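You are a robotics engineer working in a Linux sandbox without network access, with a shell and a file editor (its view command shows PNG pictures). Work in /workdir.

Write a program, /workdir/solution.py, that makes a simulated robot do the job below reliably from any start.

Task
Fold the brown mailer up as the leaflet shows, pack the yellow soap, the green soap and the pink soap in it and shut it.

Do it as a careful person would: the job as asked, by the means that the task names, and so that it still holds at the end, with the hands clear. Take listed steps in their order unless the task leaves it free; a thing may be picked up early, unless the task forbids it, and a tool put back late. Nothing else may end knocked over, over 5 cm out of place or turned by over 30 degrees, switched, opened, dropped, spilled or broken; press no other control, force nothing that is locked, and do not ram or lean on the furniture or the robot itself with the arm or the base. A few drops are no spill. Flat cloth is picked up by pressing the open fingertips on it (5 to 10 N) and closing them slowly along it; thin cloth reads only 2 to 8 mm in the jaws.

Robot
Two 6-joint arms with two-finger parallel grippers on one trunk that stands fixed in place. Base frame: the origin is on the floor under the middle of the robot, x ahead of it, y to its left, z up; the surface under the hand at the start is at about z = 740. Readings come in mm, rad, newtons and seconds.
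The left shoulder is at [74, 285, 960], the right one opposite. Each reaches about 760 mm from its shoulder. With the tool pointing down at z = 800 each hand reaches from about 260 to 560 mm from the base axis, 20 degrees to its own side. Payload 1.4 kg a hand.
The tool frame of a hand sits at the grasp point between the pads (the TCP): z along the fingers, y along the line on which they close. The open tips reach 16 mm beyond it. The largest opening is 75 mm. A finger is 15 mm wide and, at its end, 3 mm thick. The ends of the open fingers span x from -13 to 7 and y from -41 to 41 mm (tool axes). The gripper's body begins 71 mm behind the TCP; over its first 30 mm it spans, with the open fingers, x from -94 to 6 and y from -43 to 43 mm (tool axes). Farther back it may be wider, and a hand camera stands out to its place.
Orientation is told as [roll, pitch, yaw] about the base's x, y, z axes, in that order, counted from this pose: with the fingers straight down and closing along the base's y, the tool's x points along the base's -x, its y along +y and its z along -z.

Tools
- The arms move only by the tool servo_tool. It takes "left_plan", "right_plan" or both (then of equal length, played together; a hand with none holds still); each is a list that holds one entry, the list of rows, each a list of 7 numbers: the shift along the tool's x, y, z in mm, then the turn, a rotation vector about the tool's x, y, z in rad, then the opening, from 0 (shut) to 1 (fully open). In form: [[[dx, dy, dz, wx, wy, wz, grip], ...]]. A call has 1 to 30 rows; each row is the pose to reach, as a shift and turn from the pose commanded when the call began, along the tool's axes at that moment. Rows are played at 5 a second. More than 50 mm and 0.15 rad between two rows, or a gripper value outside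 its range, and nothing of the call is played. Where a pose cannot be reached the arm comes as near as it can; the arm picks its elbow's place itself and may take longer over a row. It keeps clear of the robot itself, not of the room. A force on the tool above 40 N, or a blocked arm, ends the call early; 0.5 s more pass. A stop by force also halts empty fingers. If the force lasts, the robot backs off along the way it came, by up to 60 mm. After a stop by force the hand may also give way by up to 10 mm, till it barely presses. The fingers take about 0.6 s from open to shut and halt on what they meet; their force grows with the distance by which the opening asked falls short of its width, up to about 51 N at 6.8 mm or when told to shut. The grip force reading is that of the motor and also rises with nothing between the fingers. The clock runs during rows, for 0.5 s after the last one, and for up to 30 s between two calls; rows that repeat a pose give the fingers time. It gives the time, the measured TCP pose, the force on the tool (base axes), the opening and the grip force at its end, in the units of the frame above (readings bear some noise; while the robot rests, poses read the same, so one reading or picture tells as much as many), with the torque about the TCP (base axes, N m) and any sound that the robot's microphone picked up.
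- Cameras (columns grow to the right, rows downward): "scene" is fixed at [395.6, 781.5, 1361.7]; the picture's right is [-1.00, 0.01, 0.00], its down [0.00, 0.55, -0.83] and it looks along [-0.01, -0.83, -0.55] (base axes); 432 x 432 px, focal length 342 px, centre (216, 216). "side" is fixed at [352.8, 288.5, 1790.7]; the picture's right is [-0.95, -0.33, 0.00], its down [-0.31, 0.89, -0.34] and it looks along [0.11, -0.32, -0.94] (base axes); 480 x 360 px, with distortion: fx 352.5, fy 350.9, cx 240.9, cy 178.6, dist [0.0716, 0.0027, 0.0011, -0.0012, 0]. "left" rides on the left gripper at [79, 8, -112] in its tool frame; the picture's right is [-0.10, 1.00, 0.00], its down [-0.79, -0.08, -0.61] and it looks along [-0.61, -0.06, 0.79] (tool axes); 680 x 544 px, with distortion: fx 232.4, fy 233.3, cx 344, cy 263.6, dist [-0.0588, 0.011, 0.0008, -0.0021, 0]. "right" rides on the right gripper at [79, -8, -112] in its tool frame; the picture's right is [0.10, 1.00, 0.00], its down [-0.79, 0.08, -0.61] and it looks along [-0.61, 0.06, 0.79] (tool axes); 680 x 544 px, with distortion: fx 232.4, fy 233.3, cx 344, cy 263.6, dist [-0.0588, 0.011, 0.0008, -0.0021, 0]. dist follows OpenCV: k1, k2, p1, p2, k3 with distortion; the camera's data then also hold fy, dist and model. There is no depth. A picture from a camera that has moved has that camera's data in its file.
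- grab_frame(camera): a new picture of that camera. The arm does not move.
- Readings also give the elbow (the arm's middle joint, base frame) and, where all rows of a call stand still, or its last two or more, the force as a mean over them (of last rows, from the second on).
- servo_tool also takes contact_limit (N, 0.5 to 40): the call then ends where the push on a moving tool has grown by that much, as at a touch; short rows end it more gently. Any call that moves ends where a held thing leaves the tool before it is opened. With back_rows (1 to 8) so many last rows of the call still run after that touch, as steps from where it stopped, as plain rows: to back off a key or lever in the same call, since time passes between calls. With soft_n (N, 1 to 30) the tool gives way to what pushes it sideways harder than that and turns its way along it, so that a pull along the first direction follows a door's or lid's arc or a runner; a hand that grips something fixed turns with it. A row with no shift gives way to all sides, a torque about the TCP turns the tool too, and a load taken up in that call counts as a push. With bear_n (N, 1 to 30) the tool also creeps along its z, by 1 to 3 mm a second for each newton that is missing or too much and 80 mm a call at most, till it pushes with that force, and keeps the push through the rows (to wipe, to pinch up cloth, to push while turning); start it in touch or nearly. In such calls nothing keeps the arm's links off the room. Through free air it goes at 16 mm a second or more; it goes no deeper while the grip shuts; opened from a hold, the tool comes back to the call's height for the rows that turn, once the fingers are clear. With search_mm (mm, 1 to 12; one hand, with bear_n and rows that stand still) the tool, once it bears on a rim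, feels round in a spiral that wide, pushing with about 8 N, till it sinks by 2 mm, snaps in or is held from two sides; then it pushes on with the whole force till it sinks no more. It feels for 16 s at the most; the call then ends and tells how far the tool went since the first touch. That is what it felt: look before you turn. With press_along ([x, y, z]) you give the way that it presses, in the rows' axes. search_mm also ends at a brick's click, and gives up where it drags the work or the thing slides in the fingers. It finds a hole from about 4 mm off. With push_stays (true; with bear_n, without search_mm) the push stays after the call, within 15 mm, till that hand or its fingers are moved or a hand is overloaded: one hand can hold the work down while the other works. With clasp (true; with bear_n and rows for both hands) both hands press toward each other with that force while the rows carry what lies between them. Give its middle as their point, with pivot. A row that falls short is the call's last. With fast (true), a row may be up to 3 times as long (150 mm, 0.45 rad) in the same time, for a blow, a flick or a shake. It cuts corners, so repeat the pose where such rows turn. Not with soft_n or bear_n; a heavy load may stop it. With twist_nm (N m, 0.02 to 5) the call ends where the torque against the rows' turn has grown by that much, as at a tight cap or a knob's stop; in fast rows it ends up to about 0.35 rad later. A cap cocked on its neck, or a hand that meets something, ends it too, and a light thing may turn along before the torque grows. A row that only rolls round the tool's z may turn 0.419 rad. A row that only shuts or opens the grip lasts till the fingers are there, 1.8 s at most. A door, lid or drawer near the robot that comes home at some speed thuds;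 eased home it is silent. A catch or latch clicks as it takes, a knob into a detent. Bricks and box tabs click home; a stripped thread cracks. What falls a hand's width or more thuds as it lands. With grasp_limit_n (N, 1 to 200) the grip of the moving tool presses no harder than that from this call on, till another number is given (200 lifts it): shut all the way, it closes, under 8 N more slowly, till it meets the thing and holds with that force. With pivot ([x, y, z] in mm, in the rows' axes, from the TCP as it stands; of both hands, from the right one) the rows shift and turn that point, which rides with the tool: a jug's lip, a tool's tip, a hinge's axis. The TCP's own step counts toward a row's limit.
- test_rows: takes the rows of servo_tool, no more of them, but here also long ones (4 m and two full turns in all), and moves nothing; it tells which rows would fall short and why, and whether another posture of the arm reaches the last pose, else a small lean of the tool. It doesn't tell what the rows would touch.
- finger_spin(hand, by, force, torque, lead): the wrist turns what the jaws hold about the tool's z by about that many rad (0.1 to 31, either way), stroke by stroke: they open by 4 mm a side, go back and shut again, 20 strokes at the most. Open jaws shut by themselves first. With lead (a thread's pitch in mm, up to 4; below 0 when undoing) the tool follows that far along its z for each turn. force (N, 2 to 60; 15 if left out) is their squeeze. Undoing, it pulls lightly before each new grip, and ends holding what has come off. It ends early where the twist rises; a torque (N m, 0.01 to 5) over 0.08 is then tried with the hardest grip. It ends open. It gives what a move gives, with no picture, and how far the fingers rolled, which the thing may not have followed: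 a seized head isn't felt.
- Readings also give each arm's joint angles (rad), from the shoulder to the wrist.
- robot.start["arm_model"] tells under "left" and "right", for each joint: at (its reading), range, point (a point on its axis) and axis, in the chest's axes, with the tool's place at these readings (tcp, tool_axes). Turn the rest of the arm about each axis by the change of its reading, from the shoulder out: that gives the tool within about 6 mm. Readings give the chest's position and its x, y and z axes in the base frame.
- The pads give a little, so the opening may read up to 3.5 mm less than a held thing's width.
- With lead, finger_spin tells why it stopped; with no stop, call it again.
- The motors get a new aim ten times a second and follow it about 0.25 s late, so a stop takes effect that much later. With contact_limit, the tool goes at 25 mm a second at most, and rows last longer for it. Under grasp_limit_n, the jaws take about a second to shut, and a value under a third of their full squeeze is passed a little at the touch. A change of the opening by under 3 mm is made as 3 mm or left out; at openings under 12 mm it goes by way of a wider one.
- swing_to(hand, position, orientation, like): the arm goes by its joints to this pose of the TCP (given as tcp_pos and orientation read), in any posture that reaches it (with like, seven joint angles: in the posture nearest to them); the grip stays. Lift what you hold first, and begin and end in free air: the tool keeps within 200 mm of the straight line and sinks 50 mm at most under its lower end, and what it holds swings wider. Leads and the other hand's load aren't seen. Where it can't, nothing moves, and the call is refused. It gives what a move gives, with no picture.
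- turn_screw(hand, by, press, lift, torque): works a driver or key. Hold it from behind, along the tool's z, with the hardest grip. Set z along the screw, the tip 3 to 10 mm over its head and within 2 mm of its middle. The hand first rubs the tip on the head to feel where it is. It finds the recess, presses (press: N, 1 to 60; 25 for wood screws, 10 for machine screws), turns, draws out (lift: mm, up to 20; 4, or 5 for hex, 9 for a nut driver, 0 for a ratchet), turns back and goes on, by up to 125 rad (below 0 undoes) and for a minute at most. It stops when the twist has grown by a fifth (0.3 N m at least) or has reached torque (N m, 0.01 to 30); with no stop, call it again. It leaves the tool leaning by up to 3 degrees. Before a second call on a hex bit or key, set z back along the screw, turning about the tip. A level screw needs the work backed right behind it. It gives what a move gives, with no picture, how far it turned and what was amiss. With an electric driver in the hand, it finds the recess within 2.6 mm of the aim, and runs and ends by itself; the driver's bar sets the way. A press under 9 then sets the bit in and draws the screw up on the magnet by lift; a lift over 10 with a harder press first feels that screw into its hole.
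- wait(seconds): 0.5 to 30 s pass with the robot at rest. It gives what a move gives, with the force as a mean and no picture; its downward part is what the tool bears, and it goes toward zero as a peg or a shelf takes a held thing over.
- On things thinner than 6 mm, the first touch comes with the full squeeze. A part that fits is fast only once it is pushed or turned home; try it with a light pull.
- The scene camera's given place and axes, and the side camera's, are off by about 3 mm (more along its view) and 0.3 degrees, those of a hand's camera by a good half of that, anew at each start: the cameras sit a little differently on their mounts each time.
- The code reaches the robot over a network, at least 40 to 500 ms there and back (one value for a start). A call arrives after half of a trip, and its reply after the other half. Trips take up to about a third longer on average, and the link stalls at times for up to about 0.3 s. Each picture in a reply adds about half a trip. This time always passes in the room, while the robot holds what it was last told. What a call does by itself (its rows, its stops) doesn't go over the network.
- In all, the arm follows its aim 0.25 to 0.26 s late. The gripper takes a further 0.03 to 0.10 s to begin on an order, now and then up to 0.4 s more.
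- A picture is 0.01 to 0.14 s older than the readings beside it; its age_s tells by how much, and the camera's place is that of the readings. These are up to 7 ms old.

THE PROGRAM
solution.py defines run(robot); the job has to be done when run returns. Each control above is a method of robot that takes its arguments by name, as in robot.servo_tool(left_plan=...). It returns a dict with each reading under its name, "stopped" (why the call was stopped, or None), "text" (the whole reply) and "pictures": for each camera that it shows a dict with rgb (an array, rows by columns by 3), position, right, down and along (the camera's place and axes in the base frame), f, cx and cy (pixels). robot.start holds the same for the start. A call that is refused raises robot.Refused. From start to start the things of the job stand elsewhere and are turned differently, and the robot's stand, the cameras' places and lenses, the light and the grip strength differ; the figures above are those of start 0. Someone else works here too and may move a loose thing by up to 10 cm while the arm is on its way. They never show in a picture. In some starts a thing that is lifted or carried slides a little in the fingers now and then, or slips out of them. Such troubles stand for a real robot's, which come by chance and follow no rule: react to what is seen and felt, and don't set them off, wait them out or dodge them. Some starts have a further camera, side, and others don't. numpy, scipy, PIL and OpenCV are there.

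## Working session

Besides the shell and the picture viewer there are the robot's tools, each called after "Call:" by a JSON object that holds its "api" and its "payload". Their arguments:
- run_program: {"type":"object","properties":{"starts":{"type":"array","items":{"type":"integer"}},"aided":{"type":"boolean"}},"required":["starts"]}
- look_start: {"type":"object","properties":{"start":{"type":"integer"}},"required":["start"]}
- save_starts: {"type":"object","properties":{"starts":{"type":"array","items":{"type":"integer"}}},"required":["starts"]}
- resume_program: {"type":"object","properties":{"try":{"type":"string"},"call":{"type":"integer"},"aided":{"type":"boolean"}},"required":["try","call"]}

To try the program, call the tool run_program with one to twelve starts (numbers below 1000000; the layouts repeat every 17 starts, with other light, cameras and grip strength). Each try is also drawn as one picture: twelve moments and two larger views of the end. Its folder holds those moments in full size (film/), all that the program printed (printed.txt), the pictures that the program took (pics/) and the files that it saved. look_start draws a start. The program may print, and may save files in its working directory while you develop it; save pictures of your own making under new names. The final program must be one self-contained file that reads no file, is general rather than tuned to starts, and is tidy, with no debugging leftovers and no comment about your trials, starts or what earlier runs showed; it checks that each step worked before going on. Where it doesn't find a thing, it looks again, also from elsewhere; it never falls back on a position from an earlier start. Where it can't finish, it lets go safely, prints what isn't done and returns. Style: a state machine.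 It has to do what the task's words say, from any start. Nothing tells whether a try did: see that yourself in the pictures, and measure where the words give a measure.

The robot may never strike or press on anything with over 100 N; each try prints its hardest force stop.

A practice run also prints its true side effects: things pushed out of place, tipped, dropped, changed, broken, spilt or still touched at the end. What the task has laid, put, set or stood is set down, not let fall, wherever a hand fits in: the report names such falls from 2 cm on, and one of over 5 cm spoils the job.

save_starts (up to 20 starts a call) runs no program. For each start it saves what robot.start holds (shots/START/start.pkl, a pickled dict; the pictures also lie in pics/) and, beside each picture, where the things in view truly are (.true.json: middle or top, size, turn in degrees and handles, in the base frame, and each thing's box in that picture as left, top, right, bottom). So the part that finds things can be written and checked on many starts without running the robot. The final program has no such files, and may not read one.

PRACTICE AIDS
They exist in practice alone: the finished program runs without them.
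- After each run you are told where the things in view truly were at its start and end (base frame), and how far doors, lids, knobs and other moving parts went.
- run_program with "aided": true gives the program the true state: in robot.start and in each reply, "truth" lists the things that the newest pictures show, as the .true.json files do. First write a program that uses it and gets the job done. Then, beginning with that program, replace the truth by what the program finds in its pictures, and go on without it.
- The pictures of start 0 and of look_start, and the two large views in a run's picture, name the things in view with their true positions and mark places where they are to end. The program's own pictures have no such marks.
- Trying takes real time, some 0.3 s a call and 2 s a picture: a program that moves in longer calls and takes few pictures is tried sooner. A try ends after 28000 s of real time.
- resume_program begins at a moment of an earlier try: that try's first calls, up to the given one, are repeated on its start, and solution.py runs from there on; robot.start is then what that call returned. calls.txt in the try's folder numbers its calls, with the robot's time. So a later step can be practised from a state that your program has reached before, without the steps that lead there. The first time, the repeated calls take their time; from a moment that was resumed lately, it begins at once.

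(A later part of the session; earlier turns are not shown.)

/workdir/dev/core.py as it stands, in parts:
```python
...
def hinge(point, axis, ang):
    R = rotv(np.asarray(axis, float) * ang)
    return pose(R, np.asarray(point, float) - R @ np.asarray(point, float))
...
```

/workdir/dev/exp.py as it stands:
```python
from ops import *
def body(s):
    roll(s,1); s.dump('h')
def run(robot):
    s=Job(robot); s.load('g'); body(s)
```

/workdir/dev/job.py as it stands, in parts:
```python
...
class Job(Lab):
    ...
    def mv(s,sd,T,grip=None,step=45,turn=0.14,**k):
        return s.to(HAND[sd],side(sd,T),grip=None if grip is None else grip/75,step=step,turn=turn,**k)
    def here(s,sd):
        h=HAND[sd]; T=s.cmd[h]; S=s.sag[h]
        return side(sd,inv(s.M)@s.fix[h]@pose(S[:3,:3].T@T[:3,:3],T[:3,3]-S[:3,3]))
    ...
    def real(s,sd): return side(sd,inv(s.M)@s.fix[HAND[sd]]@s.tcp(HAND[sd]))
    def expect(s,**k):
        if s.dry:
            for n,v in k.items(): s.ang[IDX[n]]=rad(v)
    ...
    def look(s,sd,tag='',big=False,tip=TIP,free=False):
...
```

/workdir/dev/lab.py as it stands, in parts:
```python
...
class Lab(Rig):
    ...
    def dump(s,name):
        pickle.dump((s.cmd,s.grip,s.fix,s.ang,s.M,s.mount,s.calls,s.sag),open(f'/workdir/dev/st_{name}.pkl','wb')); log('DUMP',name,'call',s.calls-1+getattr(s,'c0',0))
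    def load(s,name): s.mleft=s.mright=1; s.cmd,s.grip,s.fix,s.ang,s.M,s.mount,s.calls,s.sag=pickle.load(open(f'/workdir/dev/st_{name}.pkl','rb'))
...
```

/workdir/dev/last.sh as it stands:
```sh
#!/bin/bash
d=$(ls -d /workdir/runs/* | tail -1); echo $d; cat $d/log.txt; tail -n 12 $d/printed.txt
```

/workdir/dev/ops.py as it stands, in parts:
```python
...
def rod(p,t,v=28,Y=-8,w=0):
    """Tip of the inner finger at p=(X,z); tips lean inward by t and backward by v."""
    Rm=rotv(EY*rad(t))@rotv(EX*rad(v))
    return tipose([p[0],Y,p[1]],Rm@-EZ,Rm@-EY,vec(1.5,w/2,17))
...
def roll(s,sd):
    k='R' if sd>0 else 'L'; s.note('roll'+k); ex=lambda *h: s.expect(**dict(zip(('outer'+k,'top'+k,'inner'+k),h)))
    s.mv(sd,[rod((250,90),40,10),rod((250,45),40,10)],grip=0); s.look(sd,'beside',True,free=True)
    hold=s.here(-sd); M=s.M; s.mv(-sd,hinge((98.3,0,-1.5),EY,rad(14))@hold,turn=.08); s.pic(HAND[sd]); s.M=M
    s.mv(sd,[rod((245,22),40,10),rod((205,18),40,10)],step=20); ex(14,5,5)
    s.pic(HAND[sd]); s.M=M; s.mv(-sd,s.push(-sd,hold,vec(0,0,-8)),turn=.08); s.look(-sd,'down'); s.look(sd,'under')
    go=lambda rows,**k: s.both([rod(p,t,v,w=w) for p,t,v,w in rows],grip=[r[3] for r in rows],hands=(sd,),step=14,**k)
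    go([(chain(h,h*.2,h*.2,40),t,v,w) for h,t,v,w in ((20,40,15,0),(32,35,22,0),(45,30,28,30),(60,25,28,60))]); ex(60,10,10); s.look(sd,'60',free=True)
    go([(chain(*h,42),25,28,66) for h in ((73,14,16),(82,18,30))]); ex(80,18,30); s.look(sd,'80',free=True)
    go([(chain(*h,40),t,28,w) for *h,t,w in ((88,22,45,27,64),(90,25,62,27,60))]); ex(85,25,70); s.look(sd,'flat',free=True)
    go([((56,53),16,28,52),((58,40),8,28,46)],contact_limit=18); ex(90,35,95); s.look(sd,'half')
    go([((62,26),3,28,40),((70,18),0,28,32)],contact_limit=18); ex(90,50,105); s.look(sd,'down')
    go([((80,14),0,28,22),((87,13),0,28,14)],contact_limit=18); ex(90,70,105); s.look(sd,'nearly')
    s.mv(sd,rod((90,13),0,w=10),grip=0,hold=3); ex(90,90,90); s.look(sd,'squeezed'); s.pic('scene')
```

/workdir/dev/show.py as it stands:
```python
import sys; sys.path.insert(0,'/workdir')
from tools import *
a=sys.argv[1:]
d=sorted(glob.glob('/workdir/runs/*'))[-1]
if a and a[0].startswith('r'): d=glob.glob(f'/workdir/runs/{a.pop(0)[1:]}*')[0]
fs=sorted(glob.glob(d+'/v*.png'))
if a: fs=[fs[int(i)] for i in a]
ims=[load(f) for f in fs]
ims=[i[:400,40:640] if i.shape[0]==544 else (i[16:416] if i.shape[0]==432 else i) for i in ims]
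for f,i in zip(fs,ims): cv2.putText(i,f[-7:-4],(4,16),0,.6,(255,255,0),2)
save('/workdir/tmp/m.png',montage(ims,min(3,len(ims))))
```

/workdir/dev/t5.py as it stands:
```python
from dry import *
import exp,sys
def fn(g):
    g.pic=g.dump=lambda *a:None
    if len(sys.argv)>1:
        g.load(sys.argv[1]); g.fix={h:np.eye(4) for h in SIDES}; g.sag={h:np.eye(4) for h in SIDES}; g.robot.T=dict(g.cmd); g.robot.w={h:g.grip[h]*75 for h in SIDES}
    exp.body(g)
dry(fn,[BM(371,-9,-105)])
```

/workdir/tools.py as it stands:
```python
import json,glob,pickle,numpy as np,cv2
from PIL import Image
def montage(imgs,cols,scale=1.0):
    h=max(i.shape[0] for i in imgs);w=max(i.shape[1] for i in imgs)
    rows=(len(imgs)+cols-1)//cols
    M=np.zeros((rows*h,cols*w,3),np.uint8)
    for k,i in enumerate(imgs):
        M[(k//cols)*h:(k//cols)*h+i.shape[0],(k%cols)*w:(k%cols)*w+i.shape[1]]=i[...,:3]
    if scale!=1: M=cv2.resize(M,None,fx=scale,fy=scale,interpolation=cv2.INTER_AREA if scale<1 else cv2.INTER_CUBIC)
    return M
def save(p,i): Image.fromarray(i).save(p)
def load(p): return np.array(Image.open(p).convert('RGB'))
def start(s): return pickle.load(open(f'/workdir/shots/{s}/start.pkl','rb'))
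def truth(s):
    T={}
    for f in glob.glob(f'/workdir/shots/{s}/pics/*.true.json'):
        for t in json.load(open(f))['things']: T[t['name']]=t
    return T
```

Call:
{"api": "resume_program", "payload": {"try": "runs/056_start0", "call": 180, "aided": true}}

```text
start 0: the program ran to its end; ended at 264 s after 24 calls; force stops 1, the hardest at 43 N; side effects: order box left back ear is still touched; order box right inner is still touched; picture: runs/058_start0/film.png
truly, at the start (base frame, mm): brown mailer middle [371.0, -9.0, 741.0], turned -105.0 degrees; yellow soap middle [337.0, 270.0, 748.0], turned -115.0 degrees; brown mailer inside top [375.0, -10.0, 743.0], turned -105.0 degrees; green soap middle [333.0, -352.0, 748.0], turned -125.0 degrees; pink soap middle [510.0, -338.0, 748.0], turned -106.0 degrees; brown mailer right inner wall middle [320.0, -201.0, 741.0], turned to -0.0 degrees (shut 90.0, open 0.0); brown mailer right wall top middle [329.0, -168.0, 741.0], turned to -0.0 degrees (shut 90.0, open 0.0); brown mailer right outer wall middle [338.0, -134.0, 741.0], turned to -0.0 degrees (shut 90.0, open 0.0); brown mailer right back ear middle [420.0, -143.0, 741.0], turned to 0.0 degrees (shut 90.0, open 0.0); brown mailer front wall middle [291.0, 12.0, 741.0], turned to 0.0 degrees (shut 90.0, open 0.0); brown mailer right front ear middle [262.0, -102.0, 741.0], turned to -0.0 degrees (shut 90.0, open 0.0); brown mailer left front ear middle [322.0, 126.0, 741.0], turned to -0.0 degrees (shut 90.0, open 0.0); brown mailer right lid wing middle [502.0, -157.0, 741.0], turned to 0.0 degrees (shut 90.0, open 0.0); brown mailer left outer wall middle [404.0, 117.0, 741.0], turned to -0.0 degrees (shut 90.0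, open 0.0); brown mailer back wall middle [452.0, -30.0, 741.0], turned to -0.0 degrees (shut 90.0, open 0.0); brown mailer left wall top middle [413.0, 151.0, 741.0], turned to -0.0 degrees (shut 90.0, open 0.0)
truly, at the end (base frame, mm): brown mailer middle [416.0, 86.0, 753.0], turned -98.0 degrees; yellow soap middle [323.0, 282.0, 748.0], turned -103.0 degrees; green soap middle [333.0, -352.0, 748.0], turned -125.0 degrees; pink soap middle [510.0, -338.0, 748.0], turned -106.0 degrees; brown mailer left back ear middle [457.0, 160.0, 792.0], turned to 120.3 degrees (shut 90.0, open 0.0); brown mailer right inner wall middle [398.0, -42.0, 773.0], turned to 15.5 degrees (shut 90.0, open 0.0); brown mailer right wall top middle [394.0, -70.0, 755.0], turned to 123.7 degrees (shut 90.0, open 0.0); brown mailer right outer wall middle [398.0, -42.0, 747.0], turned to 16.5 degrees (shut 90.0, open 0.0); brown mailer right front ear middle [372.0, -5.0, 773.0], turned to 96.1 degrees (shut 90.0, open 0.0); brown mailer left front ear middle [398.0, 177.0, 796.0], turned to 95.4 degrees (shut 90.0, open 0.0); brown mailer right back ear middle [430.0, -14.0, 771.0], turned to 91.7 degrees (shut 90.0, open 0.0); brown mailer left outer wall middle [434.0, 213.0, 769.0], turned to 0.3 degrees (shut 90.0, open 0.0); brown mailer left lid wing middle [476.0, 174.0, 879.0], turned to 0.0 degrees (shut 90.0, open 0.0); brown mailer back wall middle [465.0, 75.0, 785.0], turned to 92.6 degrees (shut 90.0, open 0.0); brown mailer right lid wing middle [446.0, -43.0, 852.0], turned to 0.9 degrees (shut 90.0, open 0.0); brown mailer left wall top middle [438.0, 248.0, 774.0], turned to 0.0 degrees (shut 90.0, open 0.0)
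truly, parts that move: brown mailer right inner wall turns from 90 (shut) to 0 (open) degrees: -0 at the start, -0 to 21.2 on the way, 15.5 at the end; brown mailer right wall top turns from 90 (shut) to 0 (open) degrees: -0 at the start, -0 to 130 on the way, 123.7 at the end; brown mailer right outer wall turns from 90 (shut) to 0 (open) degrees: -0 at the start, -0 to 60.9 on the way, 16.5 at the end; brown mailer right back ear turns from 90 (shut) to 0 (open) degrees: 0 at the start, 0 to 94.4 on the way, 91.7 at the end; brown mailer front wall turns from 90 (shut) to 0 (open) degrees: 0 at the start, 0 to 86.8 on the way, 86.8 at the end; brown mailer right front ear turns from 90 (shut) to 0 (open) degrees: -0 at the start, -0 to 96.2 on the way, 96.1 at the end; brown mailer left front ear turns from 90 (shut) to 0 (open) degrees: -0 at the start, -0 to 95.5 on the way, 95.4 at the end; brown mailer right lid wing turns from 90 (shut) to 0 (open) degrees: 0 at the start, -0.8 to 1.3 on the way, 0.9 at the end
```

```bash
cd /workdir; dev/last.sh | cut -c1-220; python3 dev/show.py 6 7 8 9 10 11
```

```text
/workdir/runs/058_start0
== rollR t=237 call=180
v00 beside r [243.   -0.6  36. ] F [ 0.8 -0.2  0.7] w0 hit0.57 d 8.0 sag [ 2.4  1.6 -0.7] box(405,0,742,-93) front=87 back=93 lid=-1 fearL=96 bearL=96
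v03 down l [93.8 31.9 32.9] F [-5.8 -1.1  6.5] w2 hit0.45 d 2.4 box(411,3,741,-90) front=87 back=93 lid=-1 fearL=95 bearL=92 outerL=1 outerR=12 topR=9 innerR=8
v04 under r [205.  -24.4  13.5] F [ 2.1  2.2 -1.8] w0 hit0.44 d 2.0 box(411,3,741,-90) front=87 back=93 lid=-1 fearL=95 bearL=93 outerL=1 outerR=12 topR=9 innerR=8
v05 60 r [170.6 -11.   81. ] F [ 4.8 -1.2 -2.4] w60 hit0.41 d 5.2 sag [2.9 5.1 4.4] box(410,2,742,-90) back=93 fearL=95 bearL=93 outerL=1 fearR=96 outerR=61 topR=8 innerR=8
v06 80 r [176.5 -13.5  79.7] F [24.9 -8.4 11.6] w64 hit0.43 d 5.5 sag [ 7.5 36.4 13.2] box(411,29,741,-90) back=93 fearL=95 bearL=96 outerL=1 fearR=96 outerR=51 topR=15 innerR=21
   > stopped in row 5 (right hand): the force on the tool passed its limit at 43 N (the readings are from after the stop); the commanded pose is now the measured one
v07 flat r [179.1  -7.9  66.4] F [ 4.2  0.9 -0.7] w66 hit0.38 d 9.1 sag [0. 0. 0.] box(417,58,747,-92) tilt=3 back=93 fearL=95 bearL=109 outerL=1 fearR=96 wingR=1 outerR=48 topR=22 innerR=20
   > stopped in row 3 (right hand): the force on the tool changed by as much as was asked; the commanded pose now lies on the row's line, as far along as the tool got
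v08 half r [179.2  -5.   64.3] F [-1.1  2.7 -0.8] w56 hit0.44 d 8.1 box(418,62,749,-94) tilt=4 back=93 fearL=95 bearL=112 outerL=1 fearR=96 wingR=1 outerR=50 topR=21 innerR=18
   > stopped in row 7 (right hand): the force on the tool changed by as much as was asked; the commanded pose now lies on the row's line, as far along as the tool got
v09 down r [165.9  -4.7  38.6] F [-1.4  3.4  0.5] w41 hit0.61 d 8.0 box(416,76,752,-98) tilt=6 back=93 fearL=95 bearL=118 outerL=1 fearR=96 bearR=90 outerR=25 topR=104 innerR=12
   > right hand out of reach, approached as far as the arm can: row 4 (row 4: the arm would meet the other arm; short by 9.0 mm and 0.017 rad)
v10 nearly r [141.3  -3.4  29.4] F [ 5.8 -2.2  3.2] w26 hit0.59 d 3.9 box(415,84,753,-99) tilt=7 back=93 fearL=95 bearL=121 fearR=96 bearR=94 wingR=-1 outerR=14 topR=130 innerR=17
   > right hand out of reach, approached as far as the arm can: row 1 (row 1: the arm would meet the other arm; short by 25.0 mm and 0.07 rad)
v11 squeezed r [136.9  -9.4  32. ] F [ 3.2 -1.6  2.9] w0 hit0.62 d 4.1 box(416,86,753,-98) tilt=7 back=93 fearL=95 bearL=120 fearR=96 bearR=92 wingR=1 outerR=16 topR=124 innerR=16
DUMP h call 204
```

View /workdir/tmp/m.png

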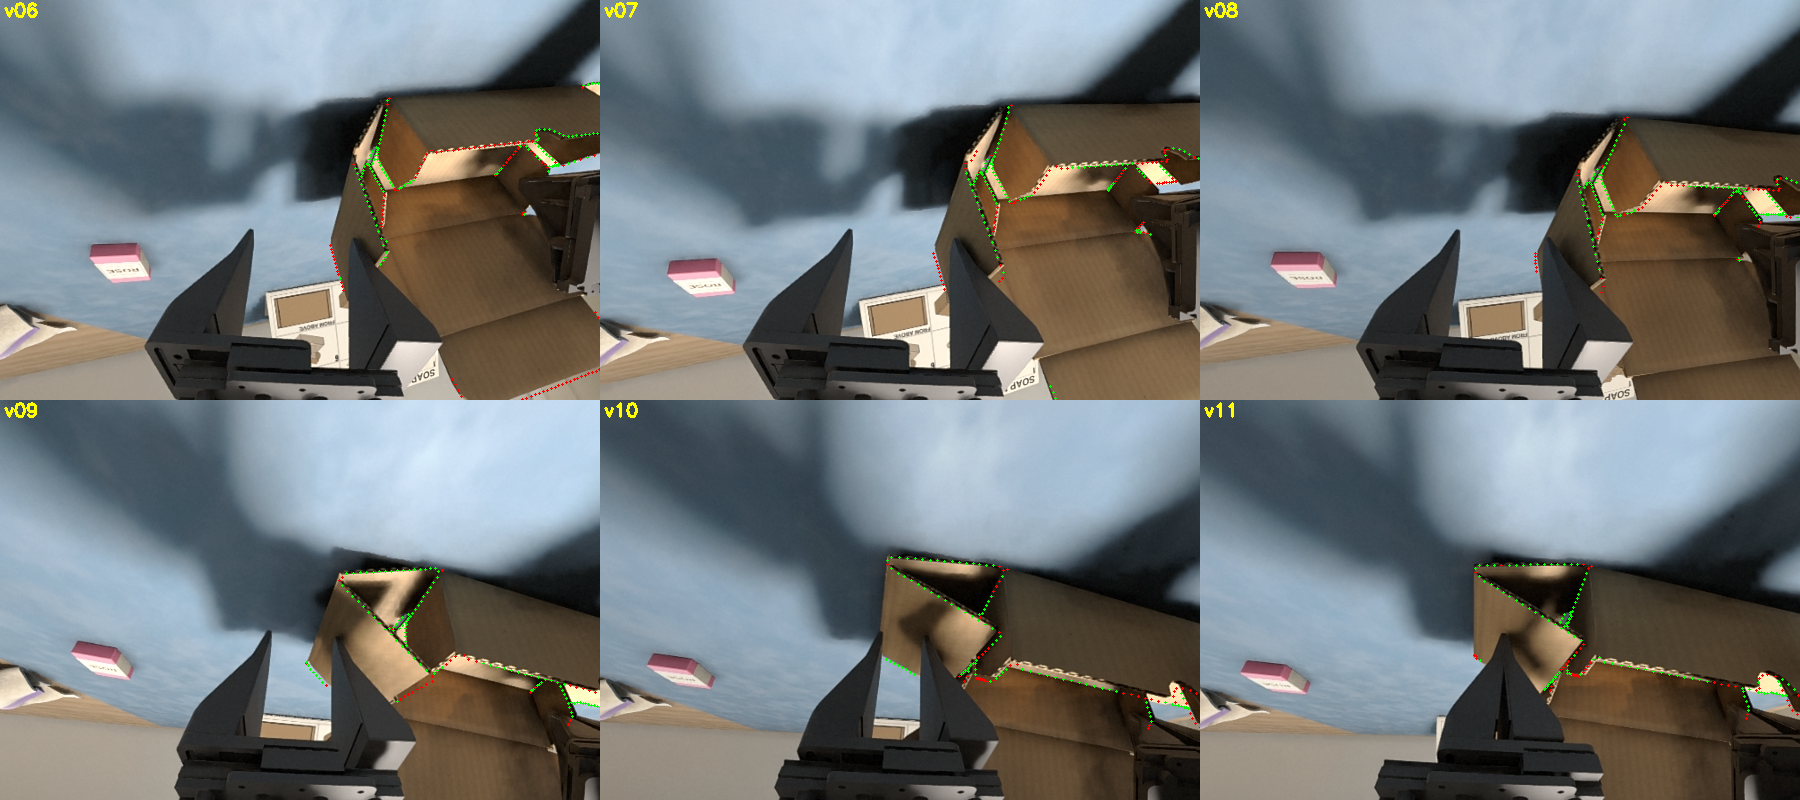

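```bash
cd /workdir/dev; python3 - <<'E'
s=open('ops.py').read()
s=s.replace("    s.mv(sd,[rod((250,90),40,10)","    if sd>0: setback(s,-sd,82)\n    s.mv(sd,[rod((250,90),40,10)")
s=s.replace("    go([((56,53)","    if sd>0: setback(s,-sd,91)\n    go([((56,53)")
s=s.replace("ex(80,18,30); s.look(sd,'80',free=True)","ex(80,18,30); s.look(sd,'80')")
s=s.replace("(82,18,30))])","(82,18,30))],contact_limit=14)").replace("(90,25,62,27,60))])","(90,25,62,27,60))],contact_limit=14)")
s+='''def setback(s,sd,a):
    s.mv(sd,hinge((0,51.5,0),EX,rad(a)-s.ang[IDX['back']])@s.here(sd),turn=.06); s.expect(back=a); s.look(sd,'back')
'''
open('ops.py','w').write(s)
E
python3 t5.py g
```

```text
1 rollR l lid:-11 tuck:-11 bearL:0 wingL:-11
3 rollR l lid:4 bearL:-1
5 rollR l bearL:-2
6 rollR r innerR:2
8 rollR r innerR:-9
9 rollR l fearL:-3 bearL:-1
10 rollR r outerR:2 topR:3 innerR:-5
11 rollR r outerR:2 topR:3 innerR:-4
12 rollR r fearR:1 outerR:1 topR:2 innerR:-6
13 rollR r fearR:-6 outerR:-5 topR:-5 innerR:-6
time 20.700000000000003 calls 13
```

Call:
{"api": "resume_program", "payload": {"try": "runs/056_start0", "call": 180, "aided": true}}

```text
start 0: the program ran to its end; ended at 266 s after 28 calls; force stops 0; side effects: order box left back ear is still touched; order box right side is still touched; order box right inner is still touched; order box lid is still touched; picture: runs/059_start0/film.png
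truly, at the start (base frame, mm): brown mailer middle [371.0, -9.0, 741.0], turned -105.0 degrees; yellow soap middle [337.0, 270.0, 748.0], turned -115.0 degrees; brown mailer inside top [375.0, -10.0, 743.0], turned -105.0 degrees; green soap middle [333.0, -352.0, 748.0], turned -125.0 degrees; pink soap middle [510.0, -338.0, 748.0], turned -106.0 degrees; brown mailer right inner wall middle [320.0, -201.0, 741.0], turned to -0.0 degrees (shut 90.0, open 0.0); brown mailer right wall top middle [329.0, -168.0, 741.0], turned to -0.0 degrees (shut 90.0, open 0.0); brown mailer right outer wall middle [338.0, -134.0, 741.0], turned to -0.0 degrees (shut 90.0, open 0.0); brown mailer right back ear middle [420.0, -143.0, 741.0], turned to 0.0 degrees (shut 90.0, open 0.0); brown mailer front wall middle [291.0, 12.0, 741.0], turned to 0.0 degrees (shut 90.0, open 0.0); brown mailer right front ear middle [262.0, -102.0, 741.0], turned to -0.0 degrees (shut 90.0, open 0.0); brown mailer left front ear middle [322.0, 126.0, 741.0], turned to -0.0 degrees (shut 90.0, open 0.0); brown mailer right lid wing middle [502.0, -157.0, 741.0], turned to 0.0 degrees (shut 90.0, open 0.0); brown mailer left outer wall middle [404.0, 117.0, 741.0], turned to -0.0 degrees (shut 90.0, open 0.0); brown mailer back wall middle [452.0, -30.0, 741.0], turned to -0.0 degrees (shut 90.0, open 0.0); brown mailer left wall top middle [413.0, 151.0, 741.0], turned to -0.0 degrees (shut 90.0, open 0.0)
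truly, at the end (base frame, mm): brown mailer middle [414.0, 0.0, 742.0], turned -88.0 degrees; yellow soap middle [336.0, 271.0, 748.0], turned -115.0 degrees; green soap middle [333.0, -352.0, 748.0], turned -125.0 degrees; pink soap middle [510.0, -338.0, 748.0], turned -106.0 degrees; brown mailer right outer wall middle [417.0, -98.0, 773.0], turned to 90.2 degrees (shut 90.0, open 0.0); brown mailer right inner wall middle [417.0, -92.0, 776.0], turned to 110.9 degrees (shut 90.0, open 0.0); brown mailer left back ear middle [440.0, 95.0, 771.0], turned to 92.5 degrees (shut 90.0, open 0.0); brown mailer right front ear middle [386.0, -96.0, 773.0], turned to 89.7 degrees (shut 90.0, open 0.0); brown mailer right back ear middle [445.0, -94.0, 771.0], turned to 89.7 degrees (shut 90.0, open 0.0); brown mailer right wall top middle [417.0, -95.0, 806.0], turned to 69.2 degrees (shut 90.0, open 0.0); brown mailer left front ear middle [381.0, 92.0, 773.0], turned to 95.4 degrees (shut 90.0, open 0.0); brown mailer left outer wall middle [410.0, 130.0, 742.0], turned to 0.6 degrees (shut 90.0, open 0.0); brown mailer left lid wing middle [463.0, 111.0, 854.0], turned to 0.0 degrees (shut 90.0, open 0.0); brown mailer left wall top middle [409.0, 165.0, 742.0], turned to 0.0 degrees (shut 90.0, open 0.0); brown mailer back wall middle [465.0, 1.0, 773.0], turned to 90.8 degrees (shut 90.0, open 0.0); brown mailer right lid wing middle [469.0, -109.0, 854.0], turned to -0.1 degrees (shut 90.0, open 0.0)
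truly, parts that move: brown mailer right inner wall turns from 90 (shut) to 0 (open) degrees: -0 at the start, -0 to 110.9 on the way, 110.9 at the end; brown mailer right wall top turns from 90 (shut) to 0 (open) degrees: -0 at the start, -0 to 98.8 on the way, 69.2 at the end; brown mailer right outer wall turns from 90 (shut) to 0 (open) degrees: -0 at the start, -0 to 90.6 on the way, 90.2 at the end; brown mailer right back ear turns from 90 (shut) to 0 (open) degrees: 0 at the start, 0 to 92.6 on the way, 89.7 at the end; brown mailer front wall turns from 90 (shut) to 0 (open) degrees: 0 at the start, 0 to 86.8 on the way, 86.7 at the end; brown mailer right front ear turns from 90 (shut) to 0 (open) degrees: -0 at the start, -0 to 96.2 on the way, 89.7 at the end; brown mailer left front ear turns from 90 (shut) to 0 (open) degrees: -0 at the start, -0 to 95.5 on the way, 95.4 at the end; brown mailer right lid wing turns from 90 (shut) to 0 (open) degrees: 0 at the start, -0.1 to 0 on the way, -0.1 at the end
```

```bash
cd /workdir; dev/last.sh | cut -c1-220; python3 dev/show.py 7 8 10 11 12 13
```

```text
/workdir/runs/059_start0
== rollR t=237 call=180
v00 back l [92.8 37.5 35.9] F [-2.5 -2.7  2.3] w2 hit0.57 d 4.3 box(408,2,743,-93) tilt=1 front=87 back=84 lid=-2 fearL=96 bearL=95
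v01 beside r [242.5  -3.3  39.1] F [0.5 0.1 1.2] w0 hit0.65 d 6.5 sag [ 6.4  0.6 -0.5] box(408,2,743,-93) tilt=1 front=87 back=84 lid=-2 fearL=96 bearL=95 outerR=1
v04 down l [94.6 37.5 35.7] F [-5.5 -1.1  4.1] w2 hit0.55 d 5.1 box(417,0,742,-88) back=84 lid=-2 fearL=95 bearL=91 outerL=1 outerR=14 topR=10 innerR=9
v05 under r [202.1 -32.3  12.6] F [ 3.1  1.9 -1.5] w0 hit0.50 d 4.1 box(417,0,742,-88) back=84 lid=-2 fearL=95 bearL=91 outerL=1 outerR=14 topR=10 innerR=9
v06 60 r [166.2  -0.4  84.7] F [ 0.7 -0.  -2.7] w60 hit0.51 d 5.3 sag [1.  0.4 1.2] box(414,-1,741,-89) back=83 fearL=95 bearL=92 outerL=1 fearR=96 outerR=65 topR=7 innerR=6
v07 80 r [114.8  -8.2  89.5] F [ 3.8 -2.6  1.6] w66 hit0.53 d 1.5 box(414,-1,741,-89) fearL=95 bearL=92 outerL=1 fearR=96 bearR=92 outerR=91 topR=14 innerR=11
v08 flat r [82.6 -8.1 63.9] F [ 1.8 -0.2  3.5] w62 hit0.58 d 2.7 sag [ 1.2  1.6 -1. ] box(414,-1,741,-89) back=83 fearL=95 bearL=92 outerL=1 fearR=96 bearR=92 outerR=91 topR=64 innerR=12
v09 back l [95.3 34.4 32.5] F [-1.3  0.9  5.1] w2 hit0.54 d 1.8 box(414,-1,741,-89) back=90 fearL=95 bearL=92 outerL=1 fearR=96 bearR=93 outerR=90 topR=64 innerR=12
v10 half r [76.3 -5.4 41. ] F [ 2.8 -4.1  3.9] w46 hit0.43 d 4.2 box(414,-1,741,-89) front=87 fearL=95 bearL=93 outerL=1 fearR=96 bearR=92 outerR=90 topR=98 innerR=22
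v11 down r [84.5 -4.1 19.3] F [ 3.2 -1.8  3.7] w30 hit0.53 d 0.6 box(414,-1,741,-89) front=87 back=90 fearL=95 bearL=93 outerL=1 fearR=94 bearR=92 outerR=90 topR=99 innerR=57
v12 nearly r [93.5 -4.5 18.2] F [ 1.4 -1.7 12.7] w14 hit0.51 d 2.4 box(414,0,741,-89) back=90 fearL=95 bearL=93 outerL=1 fearR=92 bearR=91 outerR=90 topR=71 innerR=102
v13 squeezed r [97.4 -7.9 15.2] F [ 3.6 -8.3  9.6] w8 hit0.66 d 1.8 box(414,0,742,-88) back=91 fearL=95 bearL=92 outerL=1 fearR=90 bearR=90 outerR=90 topR=69 innerR=111
DUMP h call 208
```

View /workdir/tmp/m.png

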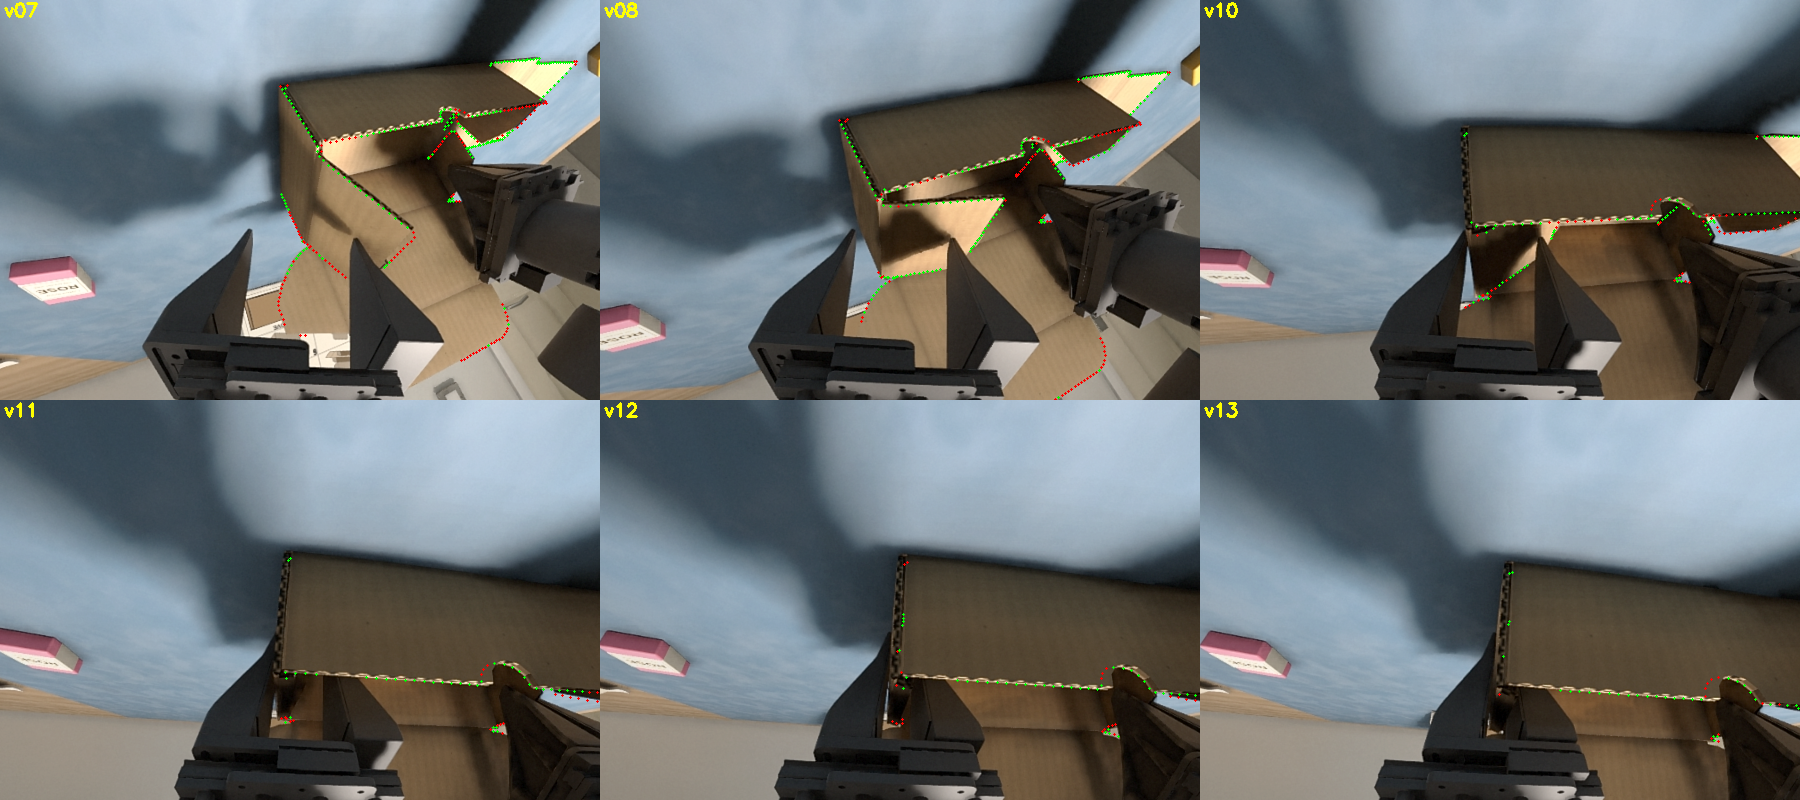

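```bash
cd /workdir/dev; cat > exp.py <<'E'
from ops import *
def body(s):
    sd=1; s.ang[[IDX['outerR'],IDX['topR'],IDX['innerR']]]=np.pi/2 if s.dry else s.ang[[IDX['outerR'],IDX['topR'],IDX['innerR']]]
    T=s.real(sd); s.mv(sd,T,grip=24); s.look(sd,'opened',free=True); s.pic('scene')
    s.mv(sd,[rod((83,80),0,w=24)]); s.look(sd,'above',free=True); s.mv(sd,rod((95,76),0),grip=0); s.look(sd,'above',free=True); s.pic('scene')
    for z in (62,56,50):
        s.mv(sd,rod((95,z),0),contact_limit=25); s.look(sd,'press'); s.pic('scene')
    s.mv(sd,rod((95,80),0)); s.look(sd,'off'); s.pic('scene')
    s.dump('i')
def run(robot):
    s=Job(robot); s.load('h'); body(s)
E
python3 t5.py h
```

```text
1  r fearR:1 outerR:0 topR:-1 innerR:0
time 7.900000000000002 calls 7
```

Call:
{"api": "resume_program", "payload": {"try": "runs/059_start0", "call": 208, "aided": true}}

```text
start 0: the program ran to its end; ended at 277 s after 20 calls; force stops 0; side effects: order box left back ear is still touched; picture: runs/060_start0/film.png
truly, at the start (base frame, mm): brown mailer middle [371.0, -9.0, 741.0], turned -105.0 degrees; yellow soap middle [337.0, 270.0, 748.0], turned -115.0 degrees; brown mailer inside top [375.0, -10.0, 743.0], turned -105.0 degrees; green soap middle [333.0, -352.0, 748.0], turned -125.0 degrees; pink soap middle [510.0, -338.0, 748.0], turned -106.0 degrees; brown mailer right inner wall middle [320.0, -201.0, 741.0], turned to -0.0 degrees (shut 90.0, open 0.0); brown mailer right wall top middle [329.0, -168.0, 741.0], turned to -0.0 degrees (shut 90.0, open 0.0); brown mailer right outer wall middle [338.0, -134.0, 741.0], turned to -0.0 degrees (shut 90.0, open 0.0); brown mailer right back ear middle [420.0, -143.0, 741.0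], turned to 0.0 degrees (shut 90.0, open 0.0); brown mailer front wall middle [291.0, 12.0, 741.0], turned to 0.0 degrees (shut 90.0, open 0.0); brown mailer right front ear middle [262.0, -102.0, 741.0], turned to -0.0 degrees (shut 90.0, open 0.0); brown mailer left front ear middle [322.0, 126.0, 741.0], turned to -0.0 degrees (shut 90.0, open 0.0); brown mailer right lid wing middle [502.0, -157.0, 741.0], turned to 0.0 degrees (shut 90.0, open 0.0); brown mailer left outer wall middle [404.0, 117.0, 741.0], turned to -0.0 degrees (shut 90.0, open 0.0); brown mailer back wall middle [452.0, -30.0, 741.0], turned to -0.0 degrees (shut 90.0, open 0.0); brown mailer left wall top middle [413.0, 151.0, 741.0], turned to -0.0 degrees (shut 90.0, open 0.0)
truly, at the end (base frame, mm): brown mailer middle [418.0, -5.0, 741.0], turned -86.0 degrees; yellow soap middle [336.0, 271.0, 748.0], turned -115.0 degrees; green soap middle [333.0, -352.0, 748.0], turned -125.0 degrees; pink soap middle [510.0, -338.0, 748.0], turned -106.0 degrees; brown mailer left back ear middle [440.0, 92.0, 771.0], turned to 89.1 degrees (shut 90.0, open 0.0); brown mailer right inner wall middle [426.0, -111.0, 805.0], turned to 60.5 degrees (shut 90.0, open 0.0); brown mailer left front ear middle [381.0, 85.0, 773.0], turned to 95.4 degrees (shut 90.0, open 0.0); brown mailer right wall top middle [428.0, -141.0, 794.0], turned to 54.4 degrees (shut 90.0, open 0.0); brown mailer left outer wall middle [409.0, 125.0, 742.0], turned to 0.3 degrees (shut 90.0, open 0.0); brown mailer right front ear middle [394.0, -100.0, 773.0], turned to 93.9 degrees (shut 90.0, open 0.0); brown mailer right outer wall middle [427.0, -123.0, 766.0], turned to 51.3 degrees (shut 90.0, open 0.0); brown mailer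 right lid wing middle [478.0, -111.0, 854.0], turned to -0.1 degrees (shut 90.0, open 0.0); brown mailer right back ear middle [454.0, -97.0, 771.0], turned to 90.5 degrees (shut 90.0, open 0.0); brown mailer left lid wing middle [462.0, 109.0, 854.0], turned to 0.0 degrees (shut 90.0, open 0.0); brown mailer left wall top middle [406.0, 159.0, 742.0], turned to 0.0 degrees (shut 90.0, open 0.0); brown mailer back wall middle [469.0, -1.0, 773.0], turned to 90.6 degrees (shut 90.0, open 0.0)
truly, parts that move: brown mailer right inner wall turns from 90 (shut) to 0 (open) degrees: -0 at the start, -0 to 110.9 on the way, 60.5 at the end; brown mailer right wall top turns from 90 (shut) to 0 (open) degrees: -0 at the start, -0 to 98.8 on the way, 54.4 at the end; brown mailer right outer wall turns from 90 (shut) to 0 (open) degrees: -0 at the start, -0 to 90.6 on the way, 51.3 at the end; brown mailer right back ear turns from 90 (shut) to 0 (open) degrees: 0 at the start, 0 to 92.6 on the way, 90.5 at the end; brown mailer front wall turns from 90 (shut) to 0 (open) degrees: 0 at the start, 0 to 86.8 on the way, 86.7 at the end; brown mailer right front ear turns from 90 (shut) to 0 (open) degrees: -0 at the start, -0 to 96.2 on the way, 93.9 at the end; brown mailer left front ear turns from 90 (shut) to 0 (open) degrees: -0 at the start, -0 to 95.5 on the way, 95.4 at the end; brown mailer right lid wing turns from 90 (shut) to 0 (open) degrees: 0 at the start, -0.1 to 0 on the way, -0.1 at the end
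```

```bash
cd /workdir; dev/last.sh | cut -c1-220; python3 dev/show.py 2 3 7 11 12
```

```text
/workdir/runs/060_start0
v00 opened r [93.6 -9.1 14.1] F [-0.3 -0.5  1.1] w24 hit0.63 d 1.7 sag [ 1.5 -0.4 -0.3] box(414,-1,741,-88) front=87 back=91 fearL=95 bearL=92 outerL=1 fearR=90 bearR=89 outerR=89 topR=73 innerR=96
v02 above r [89.6 -3.6 73. ] F [-0.7  0.  -2.6] w25 hit0.49 d 9.0 sag [-1.6 -0.2  2.4] box(418,-5,741,-86) fearL=95 bearL=89 fearR=90 bearR=90 outerR=53 topR=55 innerR=61
v03 above r [94.6 -7.9 71.7] F [-2.2  3.7  0.1] w0 hit0.49 d 4.1 sag [1.8 0.4 3. ] box(418,-5,741,-86) back=91 fearL=95 bearL=89 fearR=90 bearR=90 outerR=52 topR=54 innerR=60
v05 press r [94.3 -7.2 65.2] F [ 0.3 -0.4  2.4] w0 hit0.50 d 1.0 box(418,-5,741,-86) back=91 fearL=95 bearL=89 fearR=90 bearR=90 outerR=51 topR=56 innerR=62
v07 press r [94.3 -7.4 64.8] F [ 0.2 -2.  14.1] w0 hit0.47 d 2.4 box(418,-5,742,-86) back=91 fearL=95 bearL=89 fearR=90 bearR=90 outerR=51 topR=56 innerR=63
v09 press r [94.1 -7.7 64.9] F [  1.9 -10.2  27.4] w0 hit0.47 d 4.1 box(418,-5,742,-86) back=91 fearL=95 bearL=89 fearR=93 bearR=90 outerR=51 topR=56 innerR=63
v11 off r [94.  -3.9 74.2] F [-0.1  0.6 -2.6] w0 hit0.49 d 6.5 box(418,-5,741,-86) back=91 fearL=95 bearL=89 fearR=94 bearR=90 outerR=51 topR=54 innerR=60
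DUMP i call 228
```

View /workdir/tmp/m.png

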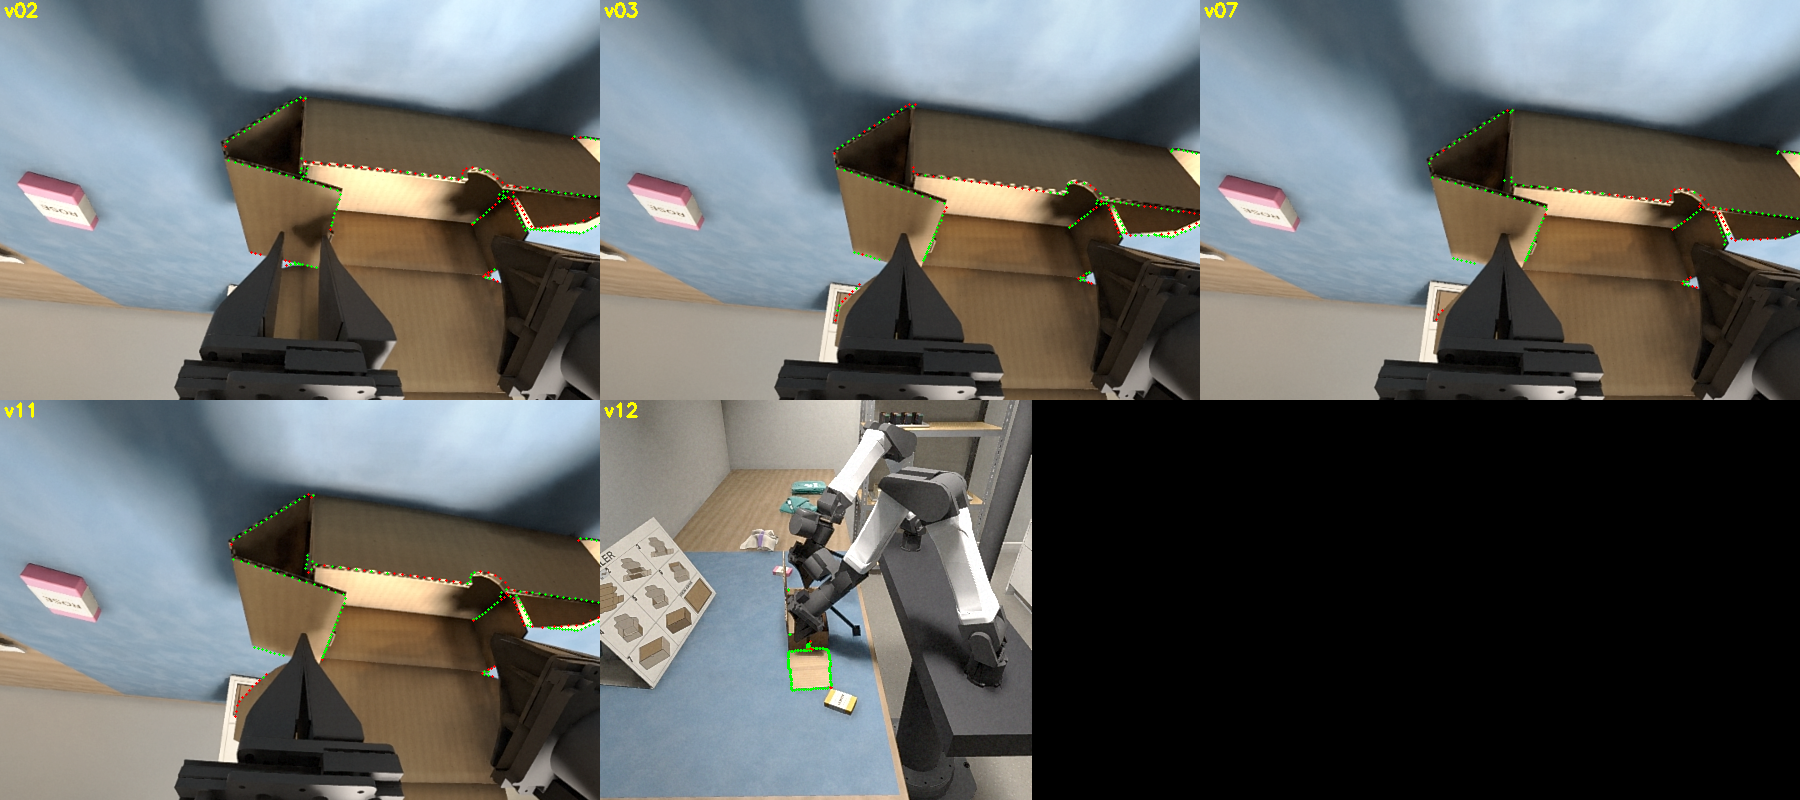

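```bash
cd /workdir; ls; ls dev; wc -l dev/*.py; cat dev/exp.py; cat dev/last.sh
```

```text
dev
pics
runs
shots
solution.py
start0
tmp
tools.py
__pycache__
clear.pkl
core.py
dbg.py
dry.py
exp.py
job.py
lab.py
last.sh
log.txt
model.py
ops.py
outline.py
plan.py
show.py
st_a.pkl
st_b.pkl
st_c.pkl
st_d.pkl
st_e.pkl
st_f.pkl
st_g.pkl
st_h.pkl
st_i.pkl
st_t.pkl
t1.py
t10.py
t2.py
t3.py
t4.py
t5.py
t6.py
t7.py
t8.py
t9.py
track.py
  208 dev/core.py
   29 dev/dbg.py
   40 dev/dry.py
   11 dev/exp.py
  126 dev/job.py
   73 dev/lab.py
   95 dev/model.py
  176 dev/ops.py
   46 dev/outline.py
   52 dev/plan.py
   11 dev/show.py
   12 dev/t1.py
    6 dev/t10.py
   37 dev/t2.py
   18 dev/t3.py
   21 dev/t4.py
    8 dev/t5.py
   13 dev/t6.py
   12 dev/t7.py
   18 dev/t8.py
   26 dev/t9.py
  156 dev/track.py
 1194 total
from ops import *
def body(s):
    sd=1; s.ang[[IDX['outerR'],IDX['topR'],IDX['innerR']]]=np.pi/2 if s.dry else s.ang[[IDX['outerR'],IDX['topR'],IDX['innerR']]]
    T=s.real(sd); s.mv(sd,T,grip=24); s.look(sd,'opened',free=True); s.pic('scene')
    s.mv(sd,[rod((83,80),0,w=24)]); s.look(sd,'above',free=True); s.mv(sd,rod((95,76),0),grip=0); s.look(sd,'above',free=True); s.pic('scene')
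    for z in (62,56,50):
        s.mv(sd,rod((95,z),0),contact_limit=25); s.look(sd,'press'); s.pic('scene')
    s.mv(sd,rod((95,80),0)); s.look(sd,'off'); s.pic('scene')
    s.dump('i')
def run(robot):
    s=Job(robot); s.load('h'); body(s)
#!/bin/bash
d=$(ls -d /workdir/runs/* | tail -1); echo $d; cat $d/log.txt; tail -n 12 $d/printed.txt
```

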